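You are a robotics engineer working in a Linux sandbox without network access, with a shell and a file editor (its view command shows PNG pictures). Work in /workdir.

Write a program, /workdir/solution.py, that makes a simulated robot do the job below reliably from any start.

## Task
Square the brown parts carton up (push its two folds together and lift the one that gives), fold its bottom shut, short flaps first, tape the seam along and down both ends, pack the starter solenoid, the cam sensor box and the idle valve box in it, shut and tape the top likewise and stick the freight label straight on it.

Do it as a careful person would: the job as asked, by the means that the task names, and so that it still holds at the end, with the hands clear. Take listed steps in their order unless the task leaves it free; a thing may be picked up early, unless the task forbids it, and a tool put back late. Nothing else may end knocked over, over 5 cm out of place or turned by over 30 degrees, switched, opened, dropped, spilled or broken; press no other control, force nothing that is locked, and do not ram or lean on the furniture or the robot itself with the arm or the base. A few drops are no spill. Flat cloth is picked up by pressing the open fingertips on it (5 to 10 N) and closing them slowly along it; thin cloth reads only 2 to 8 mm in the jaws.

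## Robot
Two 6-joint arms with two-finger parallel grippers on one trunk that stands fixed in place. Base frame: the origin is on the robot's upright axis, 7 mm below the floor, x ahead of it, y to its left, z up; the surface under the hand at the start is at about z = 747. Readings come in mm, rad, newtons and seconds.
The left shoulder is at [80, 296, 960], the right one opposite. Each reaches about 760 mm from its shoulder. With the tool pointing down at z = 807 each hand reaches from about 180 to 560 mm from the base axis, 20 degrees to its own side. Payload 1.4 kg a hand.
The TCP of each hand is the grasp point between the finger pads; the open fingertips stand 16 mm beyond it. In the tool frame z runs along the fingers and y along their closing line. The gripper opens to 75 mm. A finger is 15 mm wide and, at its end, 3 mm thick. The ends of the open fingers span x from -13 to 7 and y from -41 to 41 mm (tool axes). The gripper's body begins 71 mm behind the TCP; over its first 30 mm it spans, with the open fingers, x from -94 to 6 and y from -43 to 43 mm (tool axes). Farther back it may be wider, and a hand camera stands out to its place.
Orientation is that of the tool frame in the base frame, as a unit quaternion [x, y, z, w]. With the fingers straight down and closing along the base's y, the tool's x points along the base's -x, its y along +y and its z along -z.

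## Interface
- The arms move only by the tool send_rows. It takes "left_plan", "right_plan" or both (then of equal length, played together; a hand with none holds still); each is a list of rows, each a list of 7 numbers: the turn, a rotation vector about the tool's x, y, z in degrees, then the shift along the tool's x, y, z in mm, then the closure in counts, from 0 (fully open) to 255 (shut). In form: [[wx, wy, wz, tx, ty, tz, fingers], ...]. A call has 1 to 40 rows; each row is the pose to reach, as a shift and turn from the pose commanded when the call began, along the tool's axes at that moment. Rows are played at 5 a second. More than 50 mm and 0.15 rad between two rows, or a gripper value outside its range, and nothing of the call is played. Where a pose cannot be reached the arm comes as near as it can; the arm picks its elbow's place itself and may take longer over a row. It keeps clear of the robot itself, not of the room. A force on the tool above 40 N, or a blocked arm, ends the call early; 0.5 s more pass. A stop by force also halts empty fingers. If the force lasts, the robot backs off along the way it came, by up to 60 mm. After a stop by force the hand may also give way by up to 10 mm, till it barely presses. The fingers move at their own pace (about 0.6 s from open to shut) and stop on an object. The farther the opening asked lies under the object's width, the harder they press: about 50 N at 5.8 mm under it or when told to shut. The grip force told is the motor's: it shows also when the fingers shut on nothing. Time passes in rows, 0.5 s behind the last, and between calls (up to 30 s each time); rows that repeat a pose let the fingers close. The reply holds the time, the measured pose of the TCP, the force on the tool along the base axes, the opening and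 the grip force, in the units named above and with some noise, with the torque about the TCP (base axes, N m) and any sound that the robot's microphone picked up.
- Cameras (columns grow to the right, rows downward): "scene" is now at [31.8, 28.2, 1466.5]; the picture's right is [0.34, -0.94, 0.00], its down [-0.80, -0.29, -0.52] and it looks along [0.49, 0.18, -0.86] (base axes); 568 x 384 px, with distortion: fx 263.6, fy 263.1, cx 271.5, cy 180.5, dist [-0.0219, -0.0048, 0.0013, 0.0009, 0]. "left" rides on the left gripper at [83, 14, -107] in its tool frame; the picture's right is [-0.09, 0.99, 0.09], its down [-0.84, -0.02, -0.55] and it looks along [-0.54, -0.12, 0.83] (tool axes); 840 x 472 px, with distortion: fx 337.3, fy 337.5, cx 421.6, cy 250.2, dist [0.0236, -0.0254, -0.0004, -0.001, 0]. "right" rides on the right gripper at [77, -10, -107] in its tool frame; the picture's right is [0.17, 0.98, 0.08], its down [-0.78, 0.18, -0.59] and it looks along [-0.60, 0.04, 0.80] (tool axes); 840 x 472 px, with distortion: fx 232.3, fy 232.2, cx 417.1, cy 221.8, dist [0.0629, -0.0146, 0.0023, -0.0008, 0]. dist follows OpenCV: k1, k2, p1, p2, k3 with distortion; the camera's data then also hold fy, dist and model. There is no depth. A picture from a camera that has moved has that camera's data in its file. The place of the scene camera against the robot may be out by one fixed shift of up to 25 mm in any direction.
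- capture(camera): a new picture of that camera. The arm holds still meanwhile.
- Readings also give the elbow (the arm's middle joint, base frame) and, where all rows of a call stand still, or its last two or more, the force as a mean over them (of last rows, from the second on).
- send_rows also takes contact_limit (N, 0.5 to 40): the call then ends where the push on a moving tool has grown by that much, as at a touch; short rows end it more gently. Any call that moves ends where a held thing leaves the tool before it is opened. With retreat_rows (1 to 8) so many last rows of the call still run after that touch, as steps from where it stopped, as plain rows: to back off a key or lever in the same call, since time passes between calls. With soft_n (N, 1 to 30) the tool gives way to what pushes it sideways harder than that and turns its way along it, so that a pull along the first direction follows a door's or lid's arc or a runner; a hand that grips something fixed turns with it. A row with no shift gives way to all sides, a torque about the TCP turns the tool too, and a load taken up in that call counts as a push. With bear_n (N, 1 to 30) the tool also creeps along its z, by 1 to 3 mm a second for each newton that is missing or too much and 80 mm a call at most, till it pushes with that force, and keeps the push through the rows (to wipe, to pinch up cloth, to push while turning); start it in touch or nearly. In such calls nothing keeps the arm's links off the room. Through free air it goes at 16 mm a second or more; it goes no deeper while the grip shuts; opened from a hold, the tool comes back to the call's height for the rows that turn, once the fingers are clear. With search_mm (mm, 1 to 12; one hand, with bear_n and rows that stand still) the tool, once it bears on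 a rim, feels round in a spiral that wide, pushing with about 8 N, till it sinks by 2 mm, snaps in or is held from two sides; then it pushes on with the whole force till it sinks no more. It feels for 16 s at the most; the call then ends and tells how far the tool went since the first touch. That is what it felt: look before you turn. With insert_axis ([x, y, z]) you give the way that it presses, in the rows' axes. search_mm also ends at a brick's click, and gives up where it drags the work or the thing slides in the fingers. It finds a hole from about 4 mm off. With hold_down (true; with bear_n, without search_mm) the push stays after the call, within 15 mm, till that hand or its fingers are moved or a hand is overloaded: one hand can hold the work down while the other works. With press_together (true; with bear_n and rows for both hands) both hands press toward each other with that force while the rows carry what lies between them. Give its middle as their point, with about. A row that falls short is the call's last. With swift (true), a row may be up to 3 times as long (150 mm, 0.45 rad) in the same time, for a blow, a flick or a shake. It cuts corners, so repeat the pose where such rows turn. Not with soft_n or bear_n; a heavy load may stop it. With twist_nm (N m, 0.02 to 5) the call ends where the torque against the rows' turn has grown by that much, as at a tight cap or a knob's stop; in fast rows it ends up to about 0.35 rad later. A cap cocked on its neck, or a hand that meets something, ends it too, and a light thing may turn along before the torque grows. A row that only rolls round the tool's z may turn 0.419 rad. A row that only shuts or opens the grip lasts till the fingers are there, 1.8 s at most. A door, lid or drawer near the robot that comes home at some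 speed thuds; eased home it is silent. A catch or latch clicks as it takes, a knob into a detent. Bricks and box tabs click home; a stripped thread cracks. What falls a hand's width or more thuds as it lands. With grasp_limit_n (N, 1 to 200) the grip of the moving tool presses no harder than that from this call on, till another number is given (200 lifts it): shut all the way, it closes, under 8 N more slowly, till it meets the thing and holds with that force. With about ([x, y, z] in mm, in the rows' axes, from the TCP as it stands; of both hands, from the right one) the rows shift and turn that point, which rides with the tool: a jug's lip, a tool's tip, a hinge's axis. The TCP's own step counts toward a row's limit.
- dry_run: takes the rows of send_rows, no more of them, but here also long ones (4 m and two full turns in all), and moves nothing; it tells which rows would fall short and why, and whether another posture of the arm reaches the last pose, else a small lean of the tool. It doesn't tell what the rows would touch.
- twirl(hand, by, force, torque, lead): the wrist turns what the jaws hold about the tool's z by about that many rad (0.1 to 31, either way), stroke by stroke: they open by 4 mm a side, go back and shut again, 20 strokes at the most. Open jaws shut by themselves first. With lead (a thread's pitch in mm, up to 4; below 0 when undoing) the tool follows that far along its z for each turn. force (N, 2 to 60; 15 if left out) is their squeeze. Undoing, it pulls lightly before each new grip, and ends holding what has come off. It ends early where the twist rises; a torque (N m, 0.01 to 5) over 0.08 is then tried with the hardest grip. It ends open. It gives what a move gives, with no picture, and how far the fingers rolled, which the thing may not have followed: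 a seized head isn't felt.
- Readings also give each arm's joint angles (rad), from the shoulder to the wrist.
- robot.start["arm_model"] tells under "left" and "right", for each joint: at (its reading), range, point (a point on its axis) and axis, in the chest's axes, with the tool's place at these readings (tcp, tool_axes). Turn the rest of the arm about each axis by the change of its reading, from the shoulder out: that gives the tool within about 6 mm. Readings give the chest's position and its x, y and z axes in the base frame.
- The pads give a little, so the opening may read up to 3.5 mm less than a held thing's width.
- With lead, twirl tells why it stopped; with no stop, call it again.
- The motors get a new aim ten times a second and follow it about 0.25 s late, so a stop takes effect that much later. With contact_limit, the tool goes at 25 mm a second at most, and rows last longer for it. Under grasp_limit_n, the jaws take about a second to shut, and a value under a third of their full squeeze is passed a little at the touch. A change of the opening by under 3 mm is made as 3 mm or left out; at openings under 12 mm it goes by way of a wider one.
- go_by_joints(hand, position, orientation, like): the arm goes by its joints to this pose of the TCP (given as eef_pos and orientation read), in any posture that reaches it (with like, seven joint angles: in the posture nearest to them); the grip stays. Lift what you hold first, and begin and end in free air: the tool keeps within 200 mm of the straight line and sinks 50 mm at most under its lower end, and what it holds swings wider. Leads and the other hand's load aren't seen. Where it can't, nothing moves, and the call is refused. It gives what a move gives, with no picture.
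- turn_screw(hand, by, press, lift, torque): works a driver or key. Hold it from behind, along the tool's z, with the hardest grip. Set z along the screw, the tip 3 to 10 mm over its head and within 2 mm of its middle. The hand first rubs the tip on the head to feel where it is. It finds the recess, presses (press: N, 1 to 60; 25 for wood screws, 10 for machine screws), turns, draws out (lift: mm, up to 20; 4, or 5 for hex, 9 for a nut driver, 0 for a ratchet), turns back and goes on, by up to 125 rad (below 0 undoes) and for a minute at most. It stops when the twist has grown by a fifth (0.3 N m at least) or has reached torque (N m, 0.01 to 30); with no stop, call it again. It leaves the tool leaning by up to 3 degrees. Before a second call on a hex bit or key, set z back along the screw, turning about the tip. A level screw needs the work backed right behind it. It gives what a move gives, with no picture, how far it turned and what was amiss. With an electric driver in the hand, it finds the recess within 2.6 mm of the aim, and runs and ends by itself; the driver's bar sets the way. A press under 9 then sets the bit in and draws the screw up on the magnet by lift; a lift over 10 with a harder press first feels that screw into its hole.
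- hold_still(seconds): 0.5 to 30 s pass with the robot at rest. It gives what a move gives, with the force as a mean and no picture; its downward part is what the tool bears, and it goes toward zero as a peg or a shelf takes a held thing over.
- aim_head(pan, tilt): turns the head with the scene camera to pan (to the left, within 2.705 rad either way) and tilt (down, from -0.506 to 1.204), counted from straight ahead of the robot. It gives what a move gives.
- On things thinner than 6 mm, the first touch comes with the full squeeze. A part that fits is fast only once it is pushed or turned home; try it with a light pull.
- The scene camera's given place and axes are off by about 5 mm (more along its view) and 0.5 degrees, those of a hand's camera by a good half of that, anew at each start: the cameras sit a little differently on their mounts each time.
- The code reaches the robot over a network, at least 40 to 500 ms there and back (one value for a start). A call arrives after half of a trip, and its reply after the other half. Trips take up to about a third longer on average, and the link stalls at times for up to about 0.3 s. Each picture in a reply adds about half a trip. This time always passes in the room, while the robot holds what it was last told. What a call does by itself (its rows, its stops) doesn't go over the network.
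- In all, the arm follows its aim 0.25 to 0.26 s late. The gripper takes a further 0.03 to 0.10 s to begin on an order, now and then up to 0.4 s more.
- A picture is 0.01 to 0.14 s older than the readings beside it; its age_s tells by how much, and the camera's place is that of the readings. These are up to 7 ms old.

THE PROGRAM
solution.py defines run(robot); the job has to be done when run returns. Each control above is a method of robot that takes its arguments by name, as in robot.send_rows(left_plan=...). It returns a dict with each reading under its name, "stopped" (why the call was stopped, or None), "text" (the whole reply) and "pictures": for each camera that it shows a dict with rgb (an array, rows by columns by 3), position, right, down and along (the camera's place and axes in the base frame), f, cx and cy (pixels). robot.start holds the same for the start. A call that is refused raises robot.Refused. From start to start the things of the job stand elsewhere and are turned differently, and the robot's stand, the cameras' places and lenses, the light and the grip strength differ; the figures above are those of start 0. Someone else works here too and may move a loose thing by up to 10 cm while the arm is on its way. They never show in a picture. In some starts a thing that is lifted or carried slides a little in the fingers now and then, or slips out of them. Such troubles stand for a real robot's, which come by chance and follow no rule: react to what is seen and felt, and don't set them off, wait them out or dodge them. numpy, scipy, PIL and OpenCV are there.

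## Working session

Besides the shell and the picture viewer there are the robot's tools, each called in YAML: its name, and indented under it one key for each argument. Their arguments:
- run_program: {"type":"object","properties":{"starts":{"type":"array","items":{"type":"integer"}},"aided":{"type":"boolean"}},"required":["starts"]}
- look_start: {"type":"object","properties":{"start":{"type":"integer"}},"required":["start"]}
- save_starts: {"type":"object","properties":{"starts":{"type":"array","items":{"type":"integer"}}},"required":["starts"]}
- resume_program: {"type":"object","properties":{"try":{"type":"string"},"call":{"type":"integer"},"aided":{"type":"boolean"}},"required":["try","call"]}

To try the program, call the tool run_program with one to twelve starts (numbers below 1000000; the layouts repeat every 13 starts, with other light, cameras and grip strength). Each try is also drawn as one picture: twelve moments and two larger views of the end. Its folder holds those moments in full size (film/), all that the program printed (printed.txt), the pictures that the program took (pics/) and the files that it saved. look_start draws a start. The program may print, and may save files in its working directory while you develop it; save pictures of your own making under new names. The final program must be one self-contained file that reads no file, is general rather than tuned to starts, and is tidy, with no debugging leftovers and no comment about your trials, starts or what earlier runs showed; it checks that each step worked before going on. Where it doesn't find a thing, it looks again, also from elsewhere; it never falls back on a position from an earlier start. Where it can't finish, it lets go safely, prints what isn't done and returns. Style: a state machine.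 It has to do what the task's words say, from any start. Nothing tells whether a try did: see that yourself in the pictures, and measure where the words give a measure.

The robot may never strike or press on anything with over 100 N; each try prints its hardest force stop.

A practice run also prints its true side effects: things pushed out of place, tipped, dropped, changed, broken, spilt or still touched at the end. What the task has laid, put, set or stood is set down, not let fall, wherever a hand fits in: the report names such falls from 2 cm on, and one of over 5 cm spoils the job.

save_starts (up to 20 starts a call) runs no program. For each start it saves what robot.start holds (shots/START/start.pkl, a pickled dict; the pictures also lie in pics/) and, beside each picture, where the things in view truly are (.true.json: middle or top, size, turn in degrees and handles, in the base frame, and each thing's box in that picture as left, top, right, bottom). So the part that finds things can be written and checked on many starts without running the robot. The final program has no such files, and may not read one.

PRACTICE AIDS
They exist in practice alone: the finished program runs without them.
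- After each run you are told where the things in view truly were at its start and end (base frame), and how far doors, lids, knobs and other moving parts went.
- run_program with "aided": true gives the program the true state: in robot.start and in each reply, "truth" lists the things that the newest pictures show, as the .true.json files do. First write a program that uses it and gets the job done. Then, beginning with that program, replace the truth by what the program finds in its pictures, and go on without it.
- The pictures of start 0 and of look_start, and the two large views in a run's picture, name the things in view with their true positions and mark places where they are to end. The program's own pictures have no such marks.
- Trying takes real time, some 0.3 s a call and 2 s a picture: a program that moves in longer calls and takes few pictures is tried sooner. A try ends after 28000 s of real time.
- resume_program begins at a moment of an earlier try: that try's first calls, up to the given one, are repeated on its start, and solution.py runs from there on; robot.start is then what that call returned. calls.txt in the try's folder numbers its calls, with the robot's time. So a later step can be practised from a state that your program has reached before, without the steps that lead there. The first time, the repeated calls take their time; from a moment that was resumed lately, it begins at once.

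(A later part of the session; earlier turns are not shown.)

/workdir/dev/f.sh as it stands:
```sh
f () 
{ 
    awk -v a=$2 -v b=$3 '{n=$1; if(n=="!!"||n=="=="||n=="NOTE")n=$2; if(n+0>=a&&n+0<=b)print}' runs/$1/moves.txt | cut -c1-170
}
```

```bash
cd /workdir; . dev/f.sh; f 093_start74 394 415 | cut -c1-150; cat src/tape.py
```

```text
  394 press_shut<fold_long r[493 -122 870] d[0 -3 5] r[-2 -1 0] F[-6 0 16] o0.0
  395 press_shut<fold_long r[477 -138 962] d[-1 1 -4] r[0 0 0] F[0 0 -1] o0.0
  396 travel<park r[161 -613 1004] d[-2 -1 0] r[0 0 0] F[-1 1 -1] o0.0
397  seen 0 [483 -129 -36] d [0 0 0] 90 [86 47 86 47] [100] |  |[517 -62 801] y-37 t90
== 397 tape_top 0 1076 s cpu 257
397 tape -1
  398 travel<lift_gun r[445 -573 842] d[-1 -2 1] r[0 0 0] F[0 0 0] o55.0
399  confirm gun [461 -542 32] [462 -543 33] 1.0 0.72 T[453 -535 778 33 0]
  400 descend<lift_gun r[448 -574 784] d[1 -2 4] r[0 0 0] F[-1 1 0] o55.0
  401 lift_gun<tape r[448 -573 783] d[1 -2 3] r[0 0 0] F[-1 0 0] o21.8
  402 tape<tape r[448 -572 851] d[0 -1 1] r[0 0 0] F[-1 0 -5] o21.8
403  grasp [ 1.2 -1.1  1.6] [ 0.  -1.6  0. ] 1.0
!! 404 a move ended early, stopped in row 9 (right hand): the held thing left the tool @ check_arrival<travel<reach_for_carton<shut_flaps
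  404 travel<reach_for_carton r[527 -560 914] d[14 -2 25] r[0 -5 0] F[2 -2 0] o0.0
== 404 tape_top 1 1091 s cpu 257
  405 withdraw<step l[343 431 1005] d[0 0 0] r[0 0 0] F[0 0 0] o19.6 r[527 -560 913] d[13 -2 25] r[0 -5 0] F[0 -1 0] o0.0
  407 withdraw<step r[527 -560 914] d[13 -2 25] r[0 -5 0] F[1 0 0] o20.0
  408 back_off<withdraw r[503 -552 996] d[1 0 -4] r[0 0 0] F[-1 1 0] o20.0
  409 travel<park r[164 -614 1003] d[2 -2 -1] r[0 0 0] F[1 0 1] o20.0
411  locate gun [566 -576 74] 1.0 0.78 T[554 -568 778 72 0]
411  seen 0 [483 -129 -36] d [0 0 0] 90 [86 47 86 47] [100 88] |  |[517 -62 801] y-37 t90
411 seek_all_over
412  locate gun [566 -576 74] 1.0 0.78 T[554 -568 778 72 0]
412  place gun_stand [430 -570 32] -64
412 move_gun [430 -570 32]
!! 412 the tape gun is out of reach @ move_gun<tape<tape_top<step
== 412 tape_top 2 1102 s cpu 260
  413 withdraw<step l[343 431 1005] d[0 0 0] r[0 0 0] F[0 0 0] o19.6 r[163 -612 1004] d[0 0 -1] r[0 0 0] F[0 -1 0] o20.0
414  seen 0 [483 -129 -36] d [0 0 0] 90 [86 47 86 48] [100 98] |  |[517 -62 801] y-37 t90
414 seek_all_over
415  locate gun [566 -576 73] 1.0 0.78 T[554 -568 778 72 0]
415  place gun_stand [430 -570 32] -64
415 move_gun [430 -570 32]
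!! 415 the tape gun is out of reach @ move_gun<tape<tape_top<step
END, OVER = LENGTH / 2 + 2 + ROLLER_RADIUS, ROLLER_RADIUS
WALL_PUSH, SEAM_PUSH = 5.0, 8.5
HANDLE_BERTH = vec(-141, -16, 0, 45)
# Places that a stroke passes: the roller along and over the seam, and the handle's lean.
FIRST_HALF = ((-165, -48, 12), (-END, -48, 12), (-END, 30, 20), (-108, OVER, 35), (-45, OVER, 35))
SECOND_HALF = ((85, OVER, 45), (END, 26, 54), (END, -10, 54), (END, -60, 54), (160, -50, 50), (175, 60, 45))


def gun_grasp(along, tilt, face):
    """The tool's pose in the gun's axes; with face 1 the hand's camera is on the roller's side."""
    return pose([along, -16, 0], rot(Y, -tilt) @ frame(-UP, -face * Y))


TAPING_GRASP = gun_grasp(-28, 8, 1)


def gun_grasp_for(rig, gun, places):
    """The best grasp that takes the gun from the bench at all these places, and the room that it leaves."""
    choices = [(along, tilt, face) for along in (-32, -45, -58, -71) for tilt in range(-30, 46, 15) for face in (-1, 1)]
    G = np.array([gun_grasp(*choice) for choice in choices])
    ways = np.stack([pose(lift * UP) @ P @ G for P in places for lift in (0, 60)], 1)
    own = box_gap(moved(G, hand_balls(45)), gun.boxes(np.eye(4))[1:])
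    spare = np.minimum(leeway(rig, "right", ways, ("gun", "arm", "bench"), 50), np.minimum(2.5 * own, 22))
    best = np.argmax(spare + [0.05 * along - 0.05 * abs(tilt) for along, tilt, _ in choices])
    return G[best], spare[best]


def taping_grasp_room(rig, P):
    ways = np.array([[P @ TAPING_GRASP, pose(70 * UP) @ P @ TAPING_GRASP]])
    return leeway(rig, "right", ways, ("gun", "arm", "bench"), 55)[0]


def gun_stand(rig, gun):
    """A pose near the gun's own in which it lies ready to be gripped for taping."""
    def at(x, y, yaw):
        return pose([x, y, gun.P[2, 3]], rot(UP, yaw))

    def rooms(place):
        yield taping_grasp_room(rig, at(*place))
        yield on_bench(rig, *place[:2]) - 30
        yield min(footing(rig, gun.boxes(blend(gun.P, at(*place), s)), ("gun",)) for s in (0.4, 0.7, 1))
        yield gun_grasp_for(rig, gun, [gun.P, blend(gun.P, at(*place), 0.5), at(*place)])[1]

    places = places_round(vec(430, -570, 32), range(-120, 91, 30), range(-30, 121, 30), range(-16, 33, 8))
    return at(*roomiest(places, rooms, 14)[0])


def lift_gun(rig, gun, G):
    travel(rig, "right", pose(60 * UP) @ gun.P @ G, closure(55), rest=3)
    gun.confirm(rig, "right")
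    descend(rig, "right", gun.P @ G)
    rig.grip(right=SHUT)
    if not 16 < rig.opening("right") < 28:
        raise Failed("the fingers missed the tape gun's handle")
    gun.hold(rig, "right", G)


def grasp_seen(rig, gun, G):
    """How the gun really sits in the hand, by the hub of its roll in the hand's camera."""
    view = rig.look("right")
    held = rig.tool("right") @ inv(G)
    shades = against_bench(view, rig.table, *held[:2, 3], 300)
    likely = np.where(hidden_by_arms(rig, view, False), np.nan, gun.paint(shades)).astype(np.float32)

    def slid(x):
        return pose(G[:3, 3] + x[:3], rot(Y, x[3])) @ pose(-G[:3, 3])

    x, share = fit_outline([(view, likely)], lambda x: gun.shape(held @ slid(x), 1.0)[:1], np.zeros(4), (8, 2, 2, 2.5),
                           (30, 16, 8, 4, 2.5))
    return inv(slid(x)) @ G if share > 0.5 else G


def lay_gun(rig, gun, P, G):
    rig.move(speed=80, rest=2, right=P @ G)
    rig.arms["right"].take()
    gun.lay(rig, P)
    rig.grip(right=closure(55))
    rig.move(right=pose(60 * UP) @ P @ G)


def move_gun(rig, gun, goal):
    """Moves the gun on the bench as far toward the goal as one grip allows."""
    for share in (1, 0.6, 0.35):
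        G, room = gun_grasp_for(rig, gun, [blend(gun.P, goal, s * share) for s in (0, 0.5, 1)])
        if room > 4:
            break
    else:
        raise Failed("the tape gun is out of reach")
    goal = blend(gun.P, goal, share)
    lift_gun(rig, gun, G)
    rig.move(right=[pose(15 * UP) @ P @ G for P in (gun.P, goal)])
    lay_gun(rig, gun, goal, G)


def seam(carton):
    """Axes on the middle of the upper face, x along the seam toward the left."""
    along = carton.K[:3, 0] * np.sign(carton.K[1, 0])
    return pose(carton.K[:3, 3] + (HEIGHT / 2 + 2) * UP, rot(UP, heading(along)))


def gun_at(S, along, up, lean):
    """The gun's pose with its roller at a place in the seam's axes S and its handle leaning."""
    R = rot(Y, lean) @ np.column_stack([-UP, -X, Y])
    return S @ pose(vec(along, 0, up) - R @ ROLLER, R)


def taping_arm(rig, S, G, places):
    """The balls of the right arm and the gun at these places of a stroke, and its joints' least margin."""
    q, margin = rig.arms["right"].joints(np.array([gun_at(S, *place) @ G for place in places]))
    gun = moved(inv(G), np.vstack([Gun.balls(), HANDLE_BERTH]))
    return arm_balls(rig.arms["right"], q, np.vstack([hand_balls(22), gun])), margin.min()


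def flap_hold(S, along, up, tilt=52.0):
    """The left hand astride the seam, its fingers' sloped edges on both long flaps."""
    return S @ tip_at(vec(along, 0, up), rot(Y, tilt) @ frame(-UP, -Y), TIP)


def steadying(rig, S, G):
    """Where the left fingertips best hold the carton down while the last end is taped, and the room that leaves.

    They stand on their edges where they can, since the flat of a finger digs into the card."""
    left, taping = rig.arms["left"], taping_arm(rig, S, G, SECOND_HALF)[0]
    R = attitudes(S[:3, :3] @ vec(-0.35, 0.6, -0.7), 25, 8, 15)
    tools = np.concatenate([tip_at(apply(S, [along, -65, 0]), R, TIP) for along in (10, 40, 70)])
    (down, margin), (above, margin_above) = left.joints(tools), left.joints(tools @ BACK)
    margin = np.minimum(margin, margin_above + 0.05)
    spare = np.minimum(100 * margin, 4 * (moved(tools, behind_tips()) @ vec(0, 0, 1, -1) - S[2, 3]).min(1) + 12)
    good = spare > 0
    spare[good] = np.minimum(spare[good], clearance(rig, "left", down[good], ("carton", "gun", "arm"), 0) + 12)
    for q, right in ((down, taping.reshape(-1, 4)), (above, taping[[0, -1]].reshape(-1, 4))):
        spare[good] = np.minimum(spare[good], ball_gap(arm_balls(left, q[good], hand_balls(0)), right))
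    off_middle = np.linalg.norm((tools @ np.r_[TIP, 1])[:, :3] - S[:3, 3], axis=1)
    best = np.argmax(np.minimum(spare, 23) - 0.1 * off_middle - 14 * np.abs(tools[:, 2, 1]))
    return tools[best], spare[best]


def stroke_rooms(rig, S, G):
    """The rooms that the arms have while they tape the seam S with the gun gripped at G."""
    taping, margin = taping_arm(rig, S, G, FIRST_HALF + SECOND_HALF)
    yield 100 * margin
    yield box_gap(taping, [box for name, boxes in rig.room.items() if name not in ("carton", "gun") for box in boxes]).min()
    holds = np.array([flap_hold(S, *place) for place in ((45, 3, 34), (45, 0), (100, 3), (155, 70), (45, 85))])
    yield leeway(rig, "left", holds[None], ("carton", "gun", "arm"), 50)[0]
    holding = arm_balls(rig.arms["left"], rig.arms["left"].joints(holds)[0], hand_balls(50))
    yield ball_gap(holding[[0, 0, 1, 1, 2]], taping[:5]).min() - 12
    yield steadying(rig, S, G)[1] - 5


def taping_rooms(rig, carton, end):
    yield footing(rig, carton.boxes())
    yield from stroke_rooms(rig, seam(carton), TAPING_GRASP)
    for side in LONG_SIDES:
        if carton.flaps(end)[side] < 15:
            yield bend_plan(rig, carton, end, side)[0] + 3


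class Stroke:
    """One strip of tape: up the far end, along the seam S and down the near end, the gun gripped at G."""

    def __init__(self, rig, gun, S):
        self.rig, self.gun, self.S, self.G = rig, gun, S, TAPING_GRASP
        self.hold = None

    def check_grasp(self):
        self.G = grasp_seen(self.rig, self.gun, self.G)
        self.gun.hold(self.rig, "right", self.G)

    def roller(self):
        return apply(inv(self.S) @ self.rig.tool("right") @ inv(self.G), ROLLER)

    def key(self, along, up, lean, ahead=0.0, down=0.0, yaw=0.0):
        A = gun_at(self.S @ pose(along * X, rot(UP, yaw)), 0, up, lean)
        return pushing(A @ self.G, ahead * self.S[:3, 0] - down * UP, apply(A, ROLLER))

    def press(self, T, down, ahead=0.0):
        return pushing(T, ahead * self.S[:3, 0] - down * UP, apply(T, TIP))

    def go(self, *keys):
        """Moves the roller while the left hand, if it holds the carton, pushes back. True if tape was heard to run."""
        ways = {"right": [self.key(*key) for key in keys]}
        if self.hold is not None:
            ways["left"] = [self.press(self.hold, 17, -0.9 * (*key, 0)[3]) for key in keys]
        self.rig.move(speed=70, rest=2, **ways)
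        return "rip" in self.rig.heard

    def settle(self, along, up, lean):
        """Brings the roller to a place in free air against the joints' friction; gives the place to ask for."""
        asked = vec(along, 0, up)
        for _ in range(3):
            miss = (vec(along, 0, up) - self.roller()) * [1, 0, 1]
            if np.abs(miss).max() < 2.5:
                break
            asked += np.clip(miss, -8, 8)
            self.go((asked[0], asked[2], lean))
        return asked[0], asked[2]

    def shut_flaps(self):
        rig = self.rig
        reach_for_carton(rig, "right", self.key(*FIRST_HALF[0])[0], SHUT)
        travel(rig, "left", flap_hold(self.S, 45, 85), OPEN, rest=0)
        for up, width, force in ((45, 75, 2), (25, 64, 8), (0, 50, 15)):
            self.hold = flap_hold(self.S, 45, up)
            rig.move(speed=70, grips={"left": closure(width)}, left=self.press(self.hold, force))

    def up_the_far_end(self):
        self.hold = flap_hold(self.S, 45, 3, 34)
        self.check_grasp()
        self.go(FIRST_HALF[0])
        if not (self.go(FIRST_HALF[1], (*FIRST_HALF[1], WALL_PUSH))
                or any(self.go((-END, -45, 12, WALL_PUSH + 1, 0, yaw)) for yaw in (3.5, -3.5, 7, -7))):
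            self.go(*FIRST_HALF[1::-1])
            raise Failed("the tape does not stick to the far end")
        self.go((-END, -25, 12, WALL_PUSH))
        for up in (0, 8):
            if self.go((-END, up, 12, WALL_PUSH)):
                break
        wall = self.roller()[0] - 2
        self.S = self.S @ pose((wall + END) * X)
        self.go((-END - 5, up, 12))
        self.hold = flap_hold(self.S, 45, 0)
        self.go((-END - 5, 32, 22), (-109, 30, 35))

    def along_the_seam(self):
        rig = self.rig
        for edge in (-108, -104, -100):
            along, _ = self.settle(edge, 26, 35)
            if self.go((along, OVER + 4, 35), (along, OVER, 35, 0, 5.5)) and self.roller()[2] > 5:
                break
            self.go((-END - 8, 0, 30), (-END - 5, 32, 30), (edge + 4, 30, 35))
        else:
            raise Failed("the roller finds no hold on the seam")
        self.go((along + 6, OVER, 35, 0.5, SEAM_PUSH), (-75, OVER, 35, 1, SEAM_PUSH))
        self.hold = None
        rig.move(speed=80, right=self.key(-45, OVER, 35, 1, SEAM_PUSH),
                 left=[self.press(flap_hold(self.S, *place), force) for *place, force in ((100, 3, 10), (130, 12, 0), (155, 70, 0))])
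        park(rig, "left")
        self.go((85, OVER, 45, 1, SEAM_PUSH))

    def down_the_near_end(self):
        rig = self.rig
        T, _ = steadying(rig, self.S, self.G)
        travel(rig, "left", T @ BACK, SHUT)
        rig.move(speed=100, left=[T, self.press(T, 15)])
        self.hold = T
        asked = 85
        for edge in (106, 110):
            asked += edge - self.roller()[0]
            if self.go((asked, OVER, 50, 1, 6.5)) and self.roller()[0] > 102:
                break
        self.go((108, OVER + 4, 50), (110, 28, 52), (END + 9, 26, 54), (END + 7, -6, 54))
        for edge in (-7, -12, -17):
            _, up = self.settle(END + 6, edge, 54)
            if self.go((END, up, 54), (END, up, 54, -WALL_PUSH)) and self.roller()[2] < 0:
                break
            self.go((END + 8, up, 54))
        self.go((END, -58, 54, -WALL_PUSH))
        self.go((END, -58, 54), *SECOND_HALF[-2:])
        cut, self.hold = "snap" in rig.heard, None
        rig.move(left=[T, T @ BACK])
        park(rig, "left")
        if not cut:
            raise Failed("the tape was not heard to part at the near end")


def seam_gapes(rig, carton):
    """Whether the carton's dark inside shows between the long flaps."""
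    view, shades, _ = survey(rig)
    brightness = pick(shades, view.project(apply(seam(carton), patch(0, 0, 0, 110, 70, 5)))[None])[..., 2]
    return np.percentile(brightness, 75) - np.percentile(brightness, 5) > 1.3


def tape(rig, carton, gun, end):
    """Takes the gun, shuts the long flaps, lays one strip and puts the gun down again."""
    stroke = Stroke(rig, gun, seam(carton))
    lift_gun(rig, gun, stroke.G)
    rig.move(rest=3, right=pose(70 * UP) @ gun.P @ stroke.G)
    stroke.check_grasp()
    stroke.shut_flaps()
    stroke.up_the_far_end()
    carton.square, carton.flaps(end)[:] = 90.0, 90
    carton.become(rig, carton)
    stroke.along_the_seam()
    stroke.down_the_near_end()
    travel(rig, "right", pose(50 * UP) @ gun.P @ stroke.G)
    lay_gun(rig, gun, gun.P, stroke.G)
```

```bash
cd /workdir; . dev/f.sh; grep -n "== .* pack\|== .* fold_top" runs/093_start69/log.txt; f 093_start69 262 335 | grep -v "park\|roll_over" | cut -c1-140 | head -70
```

```text
59:== 253 pack 0 669 s cpu 71
63:== 265 pack 0 707 s cpu 74
70:== 287 pack 0 768 s cpu 81
77:== 309 pack 0 829 s cpu 89
78:== 309 fold_top_short 0 829 s cpu 89
92:== 366 fold_top_long 0 1009 s cpu 125
98:== 382 fold_top_long 1 1062 s cpu 138
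105:== 405 fold_top_long 2 1131 s cpu 153
  262 let_go<put_in l[463 -126 787] d[0 0 1] r[0 0 0] F[0 -1 0] o54.8
  263 put_in<pack l[465 -118 972] d[1 0 -4] r[0 1 0] F[0 -1 0] o54.8
265  seen 0 [421 -92 0] d [0 -1 0] 90 [0 0 0 0] [78] |  |[415 -10 797] y1 t90
== 265 pack 0 707 s cpu 74
265 restage [2 0 0]
265  place restage [400 210 -34] 21
  266 travel<fetch l[398 67 859] d[-1 0 0] r[0 0 0] F[0 0 0] o72.6
267  confirm cam sensor box [399 68 -34] [401 69 -33] 1.05 0.97 T[398 70 767 -33 0]
  268 descend<fetch l[401 68 774] d[1 -1 1] r[0 0 0] F[0 0 1] o72.6
  269 fetch<restage l[400 68 772] d[-1 -1 -1] r[0 0 0] F[0 0 0] o47.8
  270 fetch<restage l[399 70 819] d[-1 1 -4] r[1 1 0] F[1 0 -2] o47.8
  271 travel<restage l[399 210 811] d[-1 0 -3] r[0 0 0] F[1 1 0] o47.8
  272 restage<pack l[400 210 772] d[0 0 -1] r[0 0 0] F[-1 0 0] o47.8
  273 let_go<restage l[399 210 772] d[-1 0 -2] r[0 0 0] F[0 0 0] o47.8
  274 let_go<restage l[399 210 772] d[-1 0 -2] r[0 0 0] F[1 0 1] o74.8
  275 restage<pack l[399 211 831] d[-1 1 -2] r[0 0 0] F[0 0 -2] o74.8
275 put_in [25 0 0]
  276 travel<fetch l[378 225 864] d[-1 1 0] r[0 0 0] F[0 0 0] o70.7
277  confirm cam sensor box [400 210 -34] [395 213 -33] 1.07 0.95 T[398 213 767 -34 0]
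  278 descend<fetch l[374 226 779] d[0 0 0] r[0 0 0] F[0 0 0] o70.7
  279 fetch<put_in l[374 227 778] d[0 0 -1] r[0 0 0] F[0 0 -1] o47.5
  280 fetch<put_in l[373 227 825] d[-1 0 -4] r[0 1 0] F[1 0 -2] o47.5
  281 travel<put_in l[472 -75 963] d[-2 1 -2] r[0 0 0] F[0 1 -2] o47.5
  282 put_in<pack l[460 -66 804] d[7 -3 17] r[0 -3 1] F[-3 2 2] o47.5
  283 let_go<put_in l[460 -66 803] d[7 -3 17] r[-1 -2 1] F[0 0 5] o47.5
  284 let_go<put_in l[454 -63 788] d[1 1 2] r[0 -1 0] F[-1 1 1] o58.6
  285 put_in<pack l[474 -76 961] d[1 0 -3] r[0 0 0] F[2 -1 1] o58.6
287  seen 0 [425 -91 0] d [4 0 -1] 90 [0 0 0 0] [71] |  |[417 -8 797] y0 t90
== 287 pack 0 768 s cpu 81
287 restage [13 0 0]
287  place restage [400 210 -178] 19
  288 travel<fetch l[513 99 865] d[-1 0 -2] r[0 0 0] F[-2 1 -1] o74.5
289  confirm idle valve box [514 100 -178] [515 100 -179] 1.08 0.93 T[515 100 772 -178 0]
  290 descend<fetch l[516 99 784] d[1 -1 2] r[0 0 0] F[0 1 0] o74.5
  291 fetch<restage l[514 101 781] d[-1 0 -1] r[0 0 0] F[0 0 1] o58.6
  292 fetch<restage l[510 102 820] d[-5 1 -12] r[1 1 0] F[-1 0 -4] o58.6
  293 travel<restage l[396 209 816] d[-4 -1 -5] r[1 1 0] F[3 0 -3] o58.6
  294 restage<pack l[398 209 780] d[-2 -1 -1] r[0 1 0] F[-1 0 -2] o58.6
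  295 let_go<restage l[398 209 780] d[-2 -1 -2] r[0 1 0] F[1 0 4] o58.6
  296 let_go<restage l[397 209 780] d[-3 -1 -2] r[0 1 0] F[0 -1 -1] o74.8
  297 restage<pack l[399 209 839] d[-1 -1 -2] r[0 0 0] F[2 -1 0] o74.8
297 put_in [13 0 0]
  298 travel<fetch l[386 209 878] d[-1 -1 0] r[0 0 0] F[-1 0 0] o74.8
299  confirm idle valve box [400 210 -178] [396 209 -176] 1.08 0.89 T[399 208 772 -178 0]
  300 descend<fetch l[384 208 794] d[1 -1 1] r[0 0 0] F[0 1 0] o74.8
  301 fetch<put_in l[383 208 792] d[0 0 -1] r[0 0 0] F[-1 0 1] o58.6
  302 fetch<put_in l[383 208 836] d[0 0 -7] r[0 0 0] F[0 -1 -4] o58.6
  303 travel<put_in l[354 -90 975] d[-2 3 -7] r[1 1 0] F[-2 2 -5] o58.6
  304 put_in<pack l[345 -81 805] d[2 0 1] r[0 -1 0] F[3 -2 0] o58.6
  305 let_go<put_in l[345 -81 804] d[2 0 0] r[0 0 0] F[-1 1 0] o58.6
  306 let_go<put_in l[345 -82 803] d[2 -1 -1] r[0 0 0] F[0 0 0] o69.7
  307 put_in<pack l[357 -93 979] d[1 0 -3] r[0 0 0] F[0 0 -1] o69.7
309  seen 0 [425 -92 0] d [0 0 0] 90 [0 0 0 0] [69] |  |[417 -8 797] y0 t90
== 309 pack 0 829 s cpu 89
== 309 fold_top_short 0 829 s cpu 89
309  place settle [485 -105 -75] 16
309 tow [485 -105 -75]
  310 travel<reach_for_carton l[389 -10 942] d[3 0 3] r[0 0 0] F[0 -1 0] o39.7
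  312 pinch<tow l[425 -9 916] d[-1 1 -1] r[0 0 0] F[-1 1 0] o39.7
  313 pinch<tow l[425 -8 916] d[-1 1 0] r[0 0 0] F[-2 0 2] o2.7
  314 tow<settle l[577 -81 919] d[13 2 2] r[0 -2 3] F[0 0 -2] o2.7
  315 tow<settle l[577 -81 918] d[1 0 -1] r[0 0 0] F[-1 1 0] o2.7
  316 unpinch<tow l[578 -81 917] d[1 0 -1] r[0 0 0] F[2 0 0] o39.7
  317 unpinch<tow l[564 -45 936] d[0 -1 -5] r[0 0 0] F[0 0 0] o39.7
319  seen 0 [496 -101 -70] d [11 4 5] 90 [0 0 0 0] [88] |  |[578 -74 797] y-72 t90
319 bend -1 0
  320 travel<reach_for_carton r[497 -222 960] d[-1 1 3] r[0 0 0] F[-4 -1 -3] o40.0
  322 pinch<bend r[513 -217 917] d[0 0 2] r[0 0 0] F[3 0 0] o40.0
  323 pinch<bend r[514 -220 915] d[1 -3 0] r[-1 -1 0] F[1 0 0] o2.7
  324 bend<bend_short r[493 -168 886] d[0 -1 -1] r[0 0 0] F[0 -1 1] o2.7
```

View /workdir/runs/093_start69/film.png

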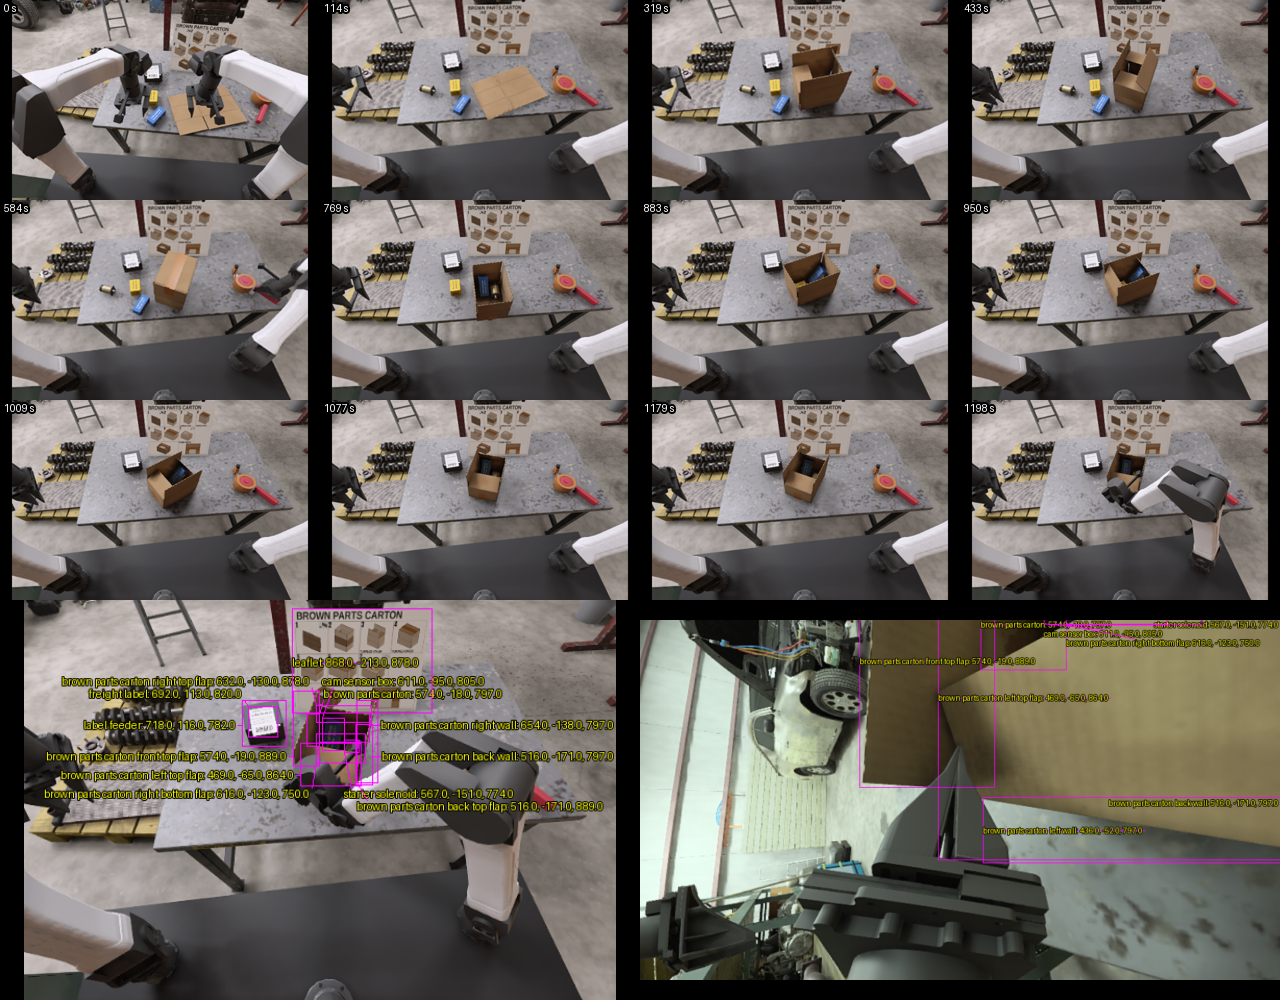

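```bash
cd /workdir; for d in runs/08[3-9]*_start* runs/09*_start*; do [ -f $d/moves.txt ] && grep -h -A1 "travel<put_in" $d/moves.txt | grep "put_in<pack" | sed -E "s|.* d\[([-0-9 ]*)\].*F\[([-0-9 ]*)\].*|\1/\2|" | tr '\n' '|' | sed "s|^|$(basename $d) |; s|\$|\n|"; done; cat src/model.py
```

```text
083_start3 1 -1 4/-1 1 -4|0 -2 2/-1 0 -1|3 0 6/0 0 0|
083_start4 -2 1 3/-2 2 -6|-2 0 2/1 -1 1|-4 -1 0/1 -2 -1|
084_start41 2 -2 6/0 1 -5|2 0 2/0 1 -1|-2 0 4/0 -1 1|
084_start46 -2 -3 6/-5 5 -3|11 -10 33/-2 2 4|11 -12 31/-3 4 4|
084_start48 1 -2 5/0 0 -4|-2 -1 4/0 -1 2|-3 -3 2/-2 1 -2|
084_start49 2 -4 7/-1 2 -4|1 0 5/0 0 -1|-1 -5 6/1 -2 0|
085_start53 1 -2 5/-1 2 -4|
085_start55 -1 0 4/-1 1 -4|0 0 5/-2 1 0|-1 -3 5/-1 1 1|
085_start57 3 -3 6/-1 2 -4|1 -1 5/-1 1 -1|
085_start58 2 -1 6/-1 2 -4|1 -2 4/0 1 -1|3 5 6/-1 2 -1|
085_start60 -2 2 2/-1 2 -4|1 0 5/0 0 2|-5 -4 8/1 -2 2|
090_start65 0 1 3/0 1 -3|0 -1 5/-3 3 0|-1 1 8/1 0 2|
090_start66 1 -1 3/0 1 -5|1 -1 4/-2 2 -1|2 0 7/-1 1 -1|
090_start70 2 -2 6/-1 0 -4|2 -1 4/-1 2 -1|
090_start71 1 -2 6/-1 1 -5|2 -3 8/0 -1 2|0 -1 5/2 0 0|
090_start72 2 -1 4/-1 1 -4|1 -1 1/1 1 0|
090_start73 -2 -2 6/-1 1 -4|2 -3 7/-1 2 -1|-4 -6 9/2 -3 2|
090_start75 4 -3 7/-1 1 -4|1 -1 4/-1 0 -1|0 -3 6/1 -2 0|
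093_start67 1 1 4/-1 1 -4|
093_start69 0 0 2/-2 1 -4|7 -3 17/-3 2 2|2 0 1/3 -2 0|
093_start70 2 -2 6/-1 2 -3|1 -2 5/-1 0 0|1 -5 9/2 -2 0|
093_start74 3 -1 6/-3 6 -3|-1 -1 4/1 1 -1|2 0 5/0 -1 1|
093_start76 2 0 5/2 -3 -4|0 -2 4/-3 1 0|-2 -6 10/1 -2 2|
093_start77 1 -2 6/-1 1 -4|1 0 5/-1 1 0|-1 -5 6/2 -2 0|
FINGER_BALLS = np.array([[-1, 1, 12, 4], [2, 2, 2, 5], [-10, 2, 2, 5], [-20, 3, -8, 5], [0, 4, -14, 7], [-16, 5, -20, 7],
                         [-32, 5, -22, 6], [-2, 8, -35, 9], [-25, 8, -37, 10], [-48, 8, -39, 9], [-5, 12, -54, 12],
                         [-35, 12, -55, 12], [-62, 12, -56, 12], [-88, 12, -59, 10]], float)
BODY_BALLS = np.array([[x, y, -76, 17] for x in (-10, -44, -78) for y in (-35, 0, 35)]
                      + [[-44, 0, z, 30] for z in (-105, -140, -175)]
                      + [[x, 0, -126, 9] for x in (0, 20, 40, 60)] + [[86, 0, -122, 24]], float)
LENGTH, WIDTH, HEIGHT, FLAP, CARD = 230.0, 160.0, 101.0, 80.0, 3.5


def hand_balls(width):
    """Balls (x, y, z, radius in the tool's axes) that fill out a hand opened to `width`."""
    finger = FINGER_BALLS + [0, width / 2, 0, 0]
    return np.vstack([finger, finger * [1, -1, 1, 1], BODY_BALLS])


def moved(T, balls):
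    centres = balls[:, :3] @ np.swapaxes(T[..., :3, :3], -1, -2) + T[..., None, :3, 3]
    return np.concatenate([centres, np.broadcast_to(balls[:, 3:], centres.shape[:-1] + (1,))], -1)


def arm_balls(arm, q, tool_balls):
    """Balls round an arm and its hand, in the base frame, for one posture or many."""
    shoulder, elbow, pitch, wrist, axis, T = links(arm.hand, q + np.radians(arm.error[:6]))
    centres = [elbow + s * (pitch - elbow) for s in np.linspace(0, 1, 6)]
    over = np.cross(pitch - elbow, np.cross(pitch - wrist, axis)) / WRIST
    centres += [elbow + s * (pitch - elbow) + 0.24 * (1 - s) * over for s in (0.27, 0.48)]
    centres += [(shoulder + elbow) / 2, wrist + 62 * axis]
    base = arm.base(arm.error)
    centres = apply(base, np.stack(centres, -2))
    radii = np.broadcast_to(vec(60, 65, 58, 50, 42, 42, 57, 44, 48, 40)[:, None], centres.shape[:-1] + (1,))
    return np.concatenate([np.concatenate([centres, radii], -1), moved(base @ T, tool_balls)], -2)


def box_gap(balls, boxes):
    """The least distance between each set of balls and a list of boxes (pose, size)."""
    gap = np.full(balls.shape[:-2], 1e3)
    for T, size in boxes:
        d = np.abs(apply(inv(T), balls[..., :3])) - np.asarray(size) / 2
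        d = np.sqrt((np.maximum(d, 0) ** 2).sum(-1)) + np.minimum(d.max(-1), 0)
        gap = np.minimum(gap, (d - balls[..., 3]).min(-1))
    return gap


def ball_gap(balls, others):
    a, b = balls[..., :3], others[..., :3]
    squares = (a * a).sum(-1)[..., None] + (b * b).sum(-1)[..., None, :] - 2 * a @ np.swapaxes(b, -1, -2)
    return (np.sqrt(np.maximum(squares, 0)) - balls[..., 3:] - others[..., None, :, 3]).min((-1, -2))


def wall(K, side, square=90.0):
    """A wall's middle, x pointing out of it. Sides 0 to 3: right end, back, left end, front."""
    across = WIDTH / 2 * vec(cosd(square), sind(square), 0)
    place = (LENGTH / 2 * X, across + 2 * Y, -LENGTH / 2 * X, -across - 2 * Y)[side]
    return K @ pose(place, rot(UP, 90 * side + (0 if side % 2 else square - 90)))


def hinge(K, side, end=1, square=90.0):
    """A flap's hinge: x points out of the wall, z along the unfolded flap."""
    return wall(K, side, square) @ turn(X, 90 - 90 * end) @ pose([0, 0, HEIGHT / 2 - (0 if side % 2 else CARD)])


def carton_boxes(K, upper=(0, 0, 0, 0), lower=(0, 0, 0, 0), square=90.0):
    """The walls and flaps of the carton about its middle K (x along the seam), the flaps folded by those angles."""
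    boxes = [(wall(K, side, square), (CARD, (WIDTH, LENGTH)[side % 2], HEIGHT)) for side in range(4)]
    return boxes + [(hinge(K, side, end, square) @ turn(Y, -angles[side]) @ pose([0, 0, FLAP / 2]),
                     (CARD, (WIDTH, LENGTH)[side % 2] - 6, FLAP))
                    for end, angles in ((1, upper), (-1, lower)) for side in range(4) if angles[side] is not None]


def lying(table, x, y, yaw, square):
    """The middle of a carton that lies on its front wall, whose middle is at x, y, the bottom toward the robot."""
    return (pose([x, y, table + CARD / 2], rot(UP, yaw) @ rot(X, 90))
            @ pose([WIDTH / 2 * cosd(square), WIDTH / 2 * sind(square) + 2, 0]))


class Carton:
    """The carton's middle K, the angle between its walls, and how far its bottom and top flaps are folded."""

    def __init__(self, K, square=90.0, bottom=(0, 0, 0, 0), top=(0, 0, 0, 0)):
        self.K, self.square, self.bottom, self.top = K, square, np.array(bottom, float), np.array(top, float)

    def boxes(self, K=None):
        return carton_boxes(self.K if K is None else K, self.bottom, self.top, self.square)

    def shifted(self, x, y, yaw):
        return pose(self.K[:3, 3] + [x, y, 0], rot(UP, yaw) @ self.K[:3, :3])

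    def placed(self, x, y, yaw):
        """Its pose at x, y, turned the short way till its seam runs along yaw."""
        return self.shifted(x - self.K[0, 3], y - self.K[1, 3], wrap(yaw - heading(self.K[:3, 0]), 180))

    def at(self, K):
        return Carton(K, self.square, self.bottom, self.top)

    def become(self, rig, other):
        vars(self).update(vars(other))
        rig.room["carton"] = self.boxes()

    def flaps(self, end):
        return self.bottom if end > 0 else self.top

    def folded(self, end, side, angle):
        other = self.at(self.K)
        other.flaps(end)[side] = angle
        return other


def outline_balls(boxes, radius=4.0):
    points = np.concatenate(box_edges(boxes))[::4, 0]
    return np.column_stack([points, np.full(len(points), radius)])
```

```bash
cd /workdir; . dev/f.sh; sed -n '1,/^def bend_plan/p' src/fold.py; f 093_start68 62 90 | grep -v "park" | cut -c1-150
```

```text
TIP, RIDGE, BACK = vec(-1, 0, 16), vec(-53, 0, -27), pose(-45 * UP)
BOTTOM, TOP = 1, -1
SHORT_SIDES, LONG_SIDES = (0, 2), (1, 3)
# The angle between the walls, the push on the folds and how far the right fingers reach down past theirs.
SQUARING = ((2, 4, 9), (6, 6, 10), (6, 24, 10), (10, 22, 10.5), (15, 18, 11), (22, 13, 12), (30, 9, 13.5), (45, 6, 16), (60, 5, 19),
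            (75, 3, 27), (90, 3, 26), (100, 4, 24), (110, 4, 22))


def behind_tips():
    balls = hand_balls(0.0)
    return balls[balls[:, 2] < -5]


def front_of(carton):
    """The x, y and yaw of the wall on which the carton lies."""
    return vec(*wall(carton.K, 3, carton.square)[:2, 3], heading(carton.K[:3, 0]))


def opened(rig, front, square):
    return Carton(lying(rig.table, *front, square), square)


def fold_push(rig, front, hand, angle, force=0.0, depth=20.0):
    """The axes of a hand's fingertips, and their push: the left stops one fold, the right lifts the one that gives."""
    F = pose([*front[:2], rig.table], rot(UP, front[2])) @ pose(-LENGTH / 2 * X)
    u, v = F[:3, 0], F[:3, 1]
    stop, fold = apply(F, [-3, 0, 3]), apply(F, [LENGTH + WIDTH * cosd(angle) + 1, 0, WIDTH * sind(angle) + 3])
    across, depth = unit(fold - stop), min(depth, fold[2] - rig.table + 0.7)
    if hand == "left":
        return pose(stop, frame(rot(v, -np.clip(angle - 70, 33, 42)) @ -UP, -u)), 0.85 * force * (across @ u) * u - 4 * UP, stop
    R = frame(rot(v, -np.clip(0.35 * (angle - 30), 0, 25)) @ -UP, -u)
    return tip_at(fold, R, (0, 3 + 0.2 * depth, -depth)), -force * across, fold


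def squaring_hold(rig, front, hand):
    """The tool's pose in its fingertips' axes, leaning along the fold as the arm needs it, and the room that leaves."""
    choices = [(aside, lean, roll) for aside in (0, -20, 20) for lean in range(-42, 43, 7) for roll in (0, 180)]
    tools = np.array([tip_at(aside * X, rot(Y, lean) @ rot(UP, roll), TIP) for aside, lean, roll in choices])
    frames = np.array([fold_push(rig, front, hand, angle)[0] for angle in (2, 2, 2, 60, 100, 140, 110)])
    frames[[0, 1, -1], :3, 3] += np.outer([70, 0, 25], UP) - np.outer([9, 9, 30], SIDE[hand] * rot(UP, front[2]) @ X)
    ways = frames[None] @ tools[:, None]
    above = (moved(ways[:, 2], behind_tips()) @ vec(0, 0, 1, -1)).min(1) - frames[2, 2, 3]
    spare = np.minimum(leeway(rig, hand, ways, ("carton", "bench", "arm"), 0), np.minimum(4 * above, 22))
    best = np.argmax(spare - [0.15 * abs(aside) + 0.12 * abs(lean) for aside, lean, _ in choices])
    return tools[best], spare[best]


def squaring_rooms(rig, carton):
    """A function that yields the rooms for squaring up the flat carton somewhere else and standing it on end from there."""
    G, room = flap_pinches(Carton(np.eye(4), 86), BOTTOM)
    goals, start, clear = standing_places(rig), carton.K, min(footing(rig, carton.boxes()), 8)
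    ends = {h: np.minimum(3 * room, np.max([pinch_room(rig, h, K, G) for K in goals], 0)) for h in HANDS}

    def rooms(there):
        front = front_of(there)
        yield min(footing(rig, opened(rig, front, angle).boxes()) for angle in (2, 120, 140)) + 5
        yield footing(rig, carton.boxes(blend(start, there.K, 0.5))) - clear + 14
        yield min(on_bench(rig, *apply(there.K, reach * X)[:2]) - least for reach, least in ((-195, 20), (0, 55), (195, -30)))
        for hand in HANDS:
            yield squaring_hold(rig, front, hand)[1]
        yield max(np.minimum(end[end > 8], pinch_room(rig, h, lying(rig.table, *front, 86), G[end > 8])).max(initial=-50)
                  for h, end in ends.items()) - 4

    return rooms


def square_up(rig, carton):
    """Pushes the carton's two folds together, and on past square so that it stays open."""
    front, start = front_of(carton), max(carton.square - 15, 2)
    u, holds = rot(UP, front[2]) @ X, {h: squaring_hold(rig, front, h)[0] for h in HANDS}

    def keys(hand, stages):
        return [pushing(T @ holds[hand], *push) for T, *push in (fold_push(rig, front, hand, *stage) for stage in stages)]

    first = {h: pose(-9 * SIDE[h] * u) @ keys(h, [(start, 0)])[0][0] for h in HANDS}
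    front[:2] -= 9 * u[:2]
    travel(rig, "left", pose(70 * UP) @ first["left"], SHUT, rest=0)
    reach_for_carton(rig, "right", pose(70 * UP) @ first["right"], SHUT)
    rig.move(rest=0, **{h: pose(14 * UP) @ T for h, T in first.items()})
    rig.move(speed=35, left=[first["left"], pushing(first["left"], -3 * UP)], right=first["right"])
    rig.move(speed=80, **{h: keys(h, [stage for stage in SQUARING if stage[0] >= start]) for h in HANDS})
    carton.become(rig, opened(rig, front, SQUARING[-1][0]))
    rig.move(rest=0, left=pose(25 * (UP - u)) @ rig.aim("left"))
    park(rig, "left")
    rig.move(speed=65, rest=15, right=keys("right", ((125, 4), (140, 4))))
    rig.move(speed=80, right=keys("right", [(angle, 0) for angle in range(140, 60, -15)]))
    carton.become(rig, opened(rig, front, 86))


def drag_plan(rig, carton, goal):
    """The room, and each hand's way, for sliding the carton by its upper face, the fingertips clear of a tape."""
    top = corners(carton.boxes())[:, 2].max() - 3
    ends = [pose([*K[:2, 3], top], rot(UP, heading(K[:3, 0]))) for K in (carton.K, goal)]
    level = np.array([pose(lift * UP) @ blend(*ends, s) for s, lift in ((0, 35), (0, 0), (0.5, 0), (1, 0), (1, 35))])
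    width = 126 if abs(carton.K[2, 2]) > 0.5 else 60
    spots = patch(0, 0, 0, 320, 160, 80) if carton.square < 45 else patch(0, 0, 0, 190, width, 95)
    R = attitudes(-UP, 45, 15, 30)
    tools = tip_at(spots[:, None], R, TIP).reshape(-1, 4, 4)
    ways, firsts, spots = level[None] @ tools[:, None], len(R) * np.arange(len(spots)), np.repeat(spots, len(R), 0)
    upright = np.minimum(4 * (moved(tools, behind_tips()) @ vec(0, 0, 1, -1)).min(1) + 6, -55 * tools[:, 2, 2] - 30)
    spare = {hand: np.minimum(leeway(rig, hand, ways, ("carton", "arm", "bench"), 0), upright) for hand in HANDS}
    a, b = ((np.argsort(-spare[hand].reshape(-1, len(R)), 1)[:, :5] + firsts[:, None]).ravel() for hand in HANDS)
    right = swept(rig, "right", ways[b, 1:4], 0)
    gap = np.array([ball_gap(left, right).min(1) for left in swept(rig, "left", ways[a, 1:4], 0)])
    span = np.linalg.norm(spots[a, None] - spots[b], axis=2) - 0.3 * np.linalg.norm(spots[a, None] + spots[b], axis=2)
    room = np.minimum(np.minimum(spare["left"][a, None], spare["right"][b]), np.minimum(gap - 20, span / 8 - 6))
    i, j = np.unravel_index(room.argmax(), room.shape)
    return room.max(), {"left": ways[a[i]], "right": ways[b[j]]}


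def drag(rig, carton, goal, down=5.0):
    """Slides the carton over the bench, as far toward the goal as the hands reach."""
    for share in (1, 0.6, 0.3):
        K = blend(carton.K, goal, share)
        room, ways = drag_plan(rig, carton, K)
        if room > 3:
            break
    else:
        raise Failed("the carton's top is out of reach")
    keys = {}
    for hand, (_, *way, _) in ways.items():
        run = apply(way[-1], TIP) - apply(way[0], TIP)
        force = 0.36 * down * run / max(np.linalg.norm(run), 8) - down * UP
        keys[hand] = [way[0], pushing(way[0], -down * UP)] + [pushing(T, force, apply(T, TIP)) for T in way]
    travel(rig, "left", ways["left"][0], SHUT, rest=0)
    reach_for_carton(rig, "right", ways["right"][0], SHUT)
    rig.move(speed=80, rest=2, **keys)
    rig.move(speed=80, **{hand: list(way[-2:]) for hand, way in ways.items()})
    carton.become(rig, carton.at(K))


def flap_pinches(carton, end, sides=range(4)):
    """Tool poses, in the carton's axes, that pinch a flap by its free edge, and the room that each leaves."""
    G = np.array([hinge(np.eye(4), side, end, carton.square) @ turn(Y, -carton.flaps(end)[side])
                  @ pose([0, s * ((WIDTH, LENGTH)[side % 2] / 2 - 34), FLAP - 14], rot(X, lean) @ frame(-UP, face * X))
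                  for side in sides for s in np.linspace(-1, 1, 7) for lean in range(-60, 61, 10) for face in (1, -1)])
    room = box_gap(moved(np.stack([G, G @ BACK], 1), hand_balls(40)), carton.boxes(np.eye(4))).min(1)
    return G[room > 3], room[room > 3]


def pinch_room(rig, hand, K, G):
    return leeway(rig, hand, np.stack([K @ G @ BACK, K @ G, pose(45 * UP) @ K @ G], 1), ("carton", "arm"), 40)


def pinch(rig, hand, T):
    reach_for_carton(rig, hand, T @ BACK, closure(40))
    rig.move(speed=80, **{hand: T})
    rig.grip(**{hand: SHUT})
    if not 1.2 < rig.opening(hand) < 9:
        raise Failed("the fingers missed a flap")


def unpinch(rig, hand, width):
    if rig.arms[hand].load.any():
        rig.move(**{hand: rig.aim(hand)})
    rig.grip(**{hand: closure(width)})
    rig.move(**{hand: rig.aim(hand) @ BACK})


def standing_places(rig):
    """Poses of the carton standing bottom up, clear of the things."""
    def at(x, y, yaw):
        return pose([x, y, rig.table + HEIGHT / 2 + FLAP], rot(UP, yaw))

    def rooms(place):
        return footing(rig, carton_boxes(at(*place))) - 15, on_bench(rig, *place[:2]) - 110

    return [at(*roomiest(places_round(vec(440, -110, yaw), (0, 15, 30), (0, -20, -40), 0), rooms, 15)[0])
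            for yaw in (90, 105, 120, 135)]


def carry_plan(rig, carton, goals):
    """The room, the hand, the handiest of the goals and the pinch on an unfolded bottom flap that gets the carton there."""
    G, room = flap_pinches(carton, BOTTOM, np.flatnonzero(carton.bottom < 15))
    plans = []
    for hand in HANDS:
        first = np.minimum(pinch_room(rig, hand, carton.K, G), 3 * room)
        for goal in goals:
            both = np.minimum(first, pinch_room(rig, hand, goal, G))
            plans.append((both.max(), hand, goal, G[np.argmax(both)]))
    return max(plans, key=lambda plan: plan[0])


def carry(rig, carton, *goals):
    """Lifts the carton by a flap and sets it down at one of the goals."""
    room, hand, goal, G = carry_plan(rig, carton, goals)
    if room <= 0:
        raise Failed("no flap of the carton is within reach")
    arm, up = rig.arms[hand], pose((25 if carton.K[2, 2] > 0.5 else 45) * UP)
    pinch(rig, hand, carton.K @ G)
    arm.take(outline_balls(carton.boxes(inv(G)), 5.0), seat=carton.K @ G)
    rig.move(**{hand: up @ carton.K @ G})
    travel(rig, hand, up @ goal @ G, skip=("carton",))
    rig.move(speed=60, rest=2, **{hand: goal @ G})
    arm.take()
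    carton.become(rig, carton.at(goal))
    unpinch(rig, hand, 40)


def without_flap(carton, end, side):
    angles = [None if s == side else a for s, a in enumerate(carton.flaps(end))]
    return carton_boxes(carton.K, *((angles, carton.top) if end == BOTTOM else (carton.bottom, angles)))


def rest_angle(fold):
    """The angle to which a flap springs back."""
    return 0.6 * fold - 6


def crease_ways(carton, end, side, angles):
    """Tool poses that pinch a flap, twist the carton square and fold the flap through those angles; their room."""
    half = (WIDTH / 2 - 44, LENGTH / 2 - 19)[side % 2]
    places = np.array([pose([0, s, FLAP - 12], rot(X, lean) @ frame(-UP, face * X)) for face in (1, -1)
                       for s in np.linspace(-half, half, 7) for lean in range(-90, 91, 10)])
    start = carton.flaps(end)[side]
    stages = [(carton.square, start)] + [(89, max(angle, start)) for angle in angles]
    ways = np.array([hinge(carton.K, side, end, w) @ turn(Y, -a) for w, a in stages])[None] @ places[:, None]
    own = box_gap(moved(ways[:, 1:], hand_balls(14)), without_flap(carton, end, side)).min(1)
    return ways, np.minimum(own, box_gap(moved(ways[:, 0], hand_balls(40)), carton.boxes()))


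def bend_plan(rig, carton, end, side):
64  seen 0 [441 -173 -103] d [2 -7 -2] 2 [0 0 0 0] [99] |  |[460 -100 749] y-103 t0
64 square_up
  65 travel<square_up l[461 40 839] d[1 -2 4] r[0 -1 0] F[1 0 0] o0.0
  66 travel<reach_for_carton r[387 -377 837] d[1 -1 1] r[0 0 0] F[2 -1 1] o0.0
  68 square_up<square l[460 40 781] d[1 -1 3] r[0 0 0] F[-1 1 1] o0.0 r[388 -377 782] d[2 -1 2] r[0 0 0] F[0 0 1] o0.0
  69 square_up<square l[458 43 763] d[-2 1 -1] r[0 1 0] F[0 -1 1] o0.0 r[389 -376 768] d[2 0 2] r[0 0 0] F[0 0 1] o0.0
!! 71 a move ended early, stopped in row 23 (right hand): the force on the tool passed its limit at 59 N (the readin @ check_arrival<square_up<square<
  71 square_up<square l[462 51 763] d[0 0 0] r[0 0 0] F[1 1 0] o0.0 r[426 -197 931] d[0 0 0] r[0 0 0] F[1 0 0] o0.0
== 71 square 1 170 s cpu 18
  72 withdraw<step l[461 51 763] d[0 0 0] r[0 0 0] F[1 1 0] o0.0 r[428 -194 928] d[2 3 -3] r[1 0 0] F[1 0 1] o0.0
  73 withdraw<step l[461 45 769] d[-1 -6 6] r[-1 -1 -1] F[0 -1 0] o19.9
  74 back_off<withdraw l[432 71 841] d[-4 -2 -4] r[0 1 0] F[1 0 0] o19.9
  77 withdraw<step r[428 -193 924] d[1 4 -6] r[2 0 -1] F[0 -1 1] o19.9
  78 back_off<withdraw r[405 -182 978] d[2 4 -10] r[2 0 0] F[1 1 -1] o19.9
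81  seen 0 [444 -170 -103] d [3 3 0] 2 [0 0 0 0] [54] |  |[462 -99 749] y-103 t0
82  seen 4 [445 -166 -103] d [1 4 0] 24 [0 0 0 0] [53 53 75 77 77 48] |  |[462 -99 749] y-103 t0
82 square_up
  83 travel<square_up l[463 42 838] d[1 -1 3] r[0 0 0] F[1 0 0] o0.0
  84 travel<reach_for_carton r[390 -376 844] d[1 -1 0] r[0 0 0] F[-2 1 0] o0.0
  86 square_up<square l[465 43 782] d[2 0 3] r[0 0 0] F[-2 0 1] o0.0 r[390 -375 789] d[2 0 2] r[0 0 0] F[0 0 0] o0.0
  87 square_up<square l[460 44 763] d[-2 2 -1] r[0 0 0] F[0 0 2] o0.0 r[390 -375 776] d[1 0 2] r[0 0 0] F[0 0 0] o0.0
  89 square_up<square l[452 40 761] d[-11 -3 -3] r[-3 5 0] F[1 4 2] o0.0 r[431 -171 903] d[-10 -18 1] r[-3 3 1] F[-3 -7 2] o0.0
  90 square_up<square l[461 75 777] d[-7 7 -12] r[1 2 0] F[-1 2 -2] o0.0
```

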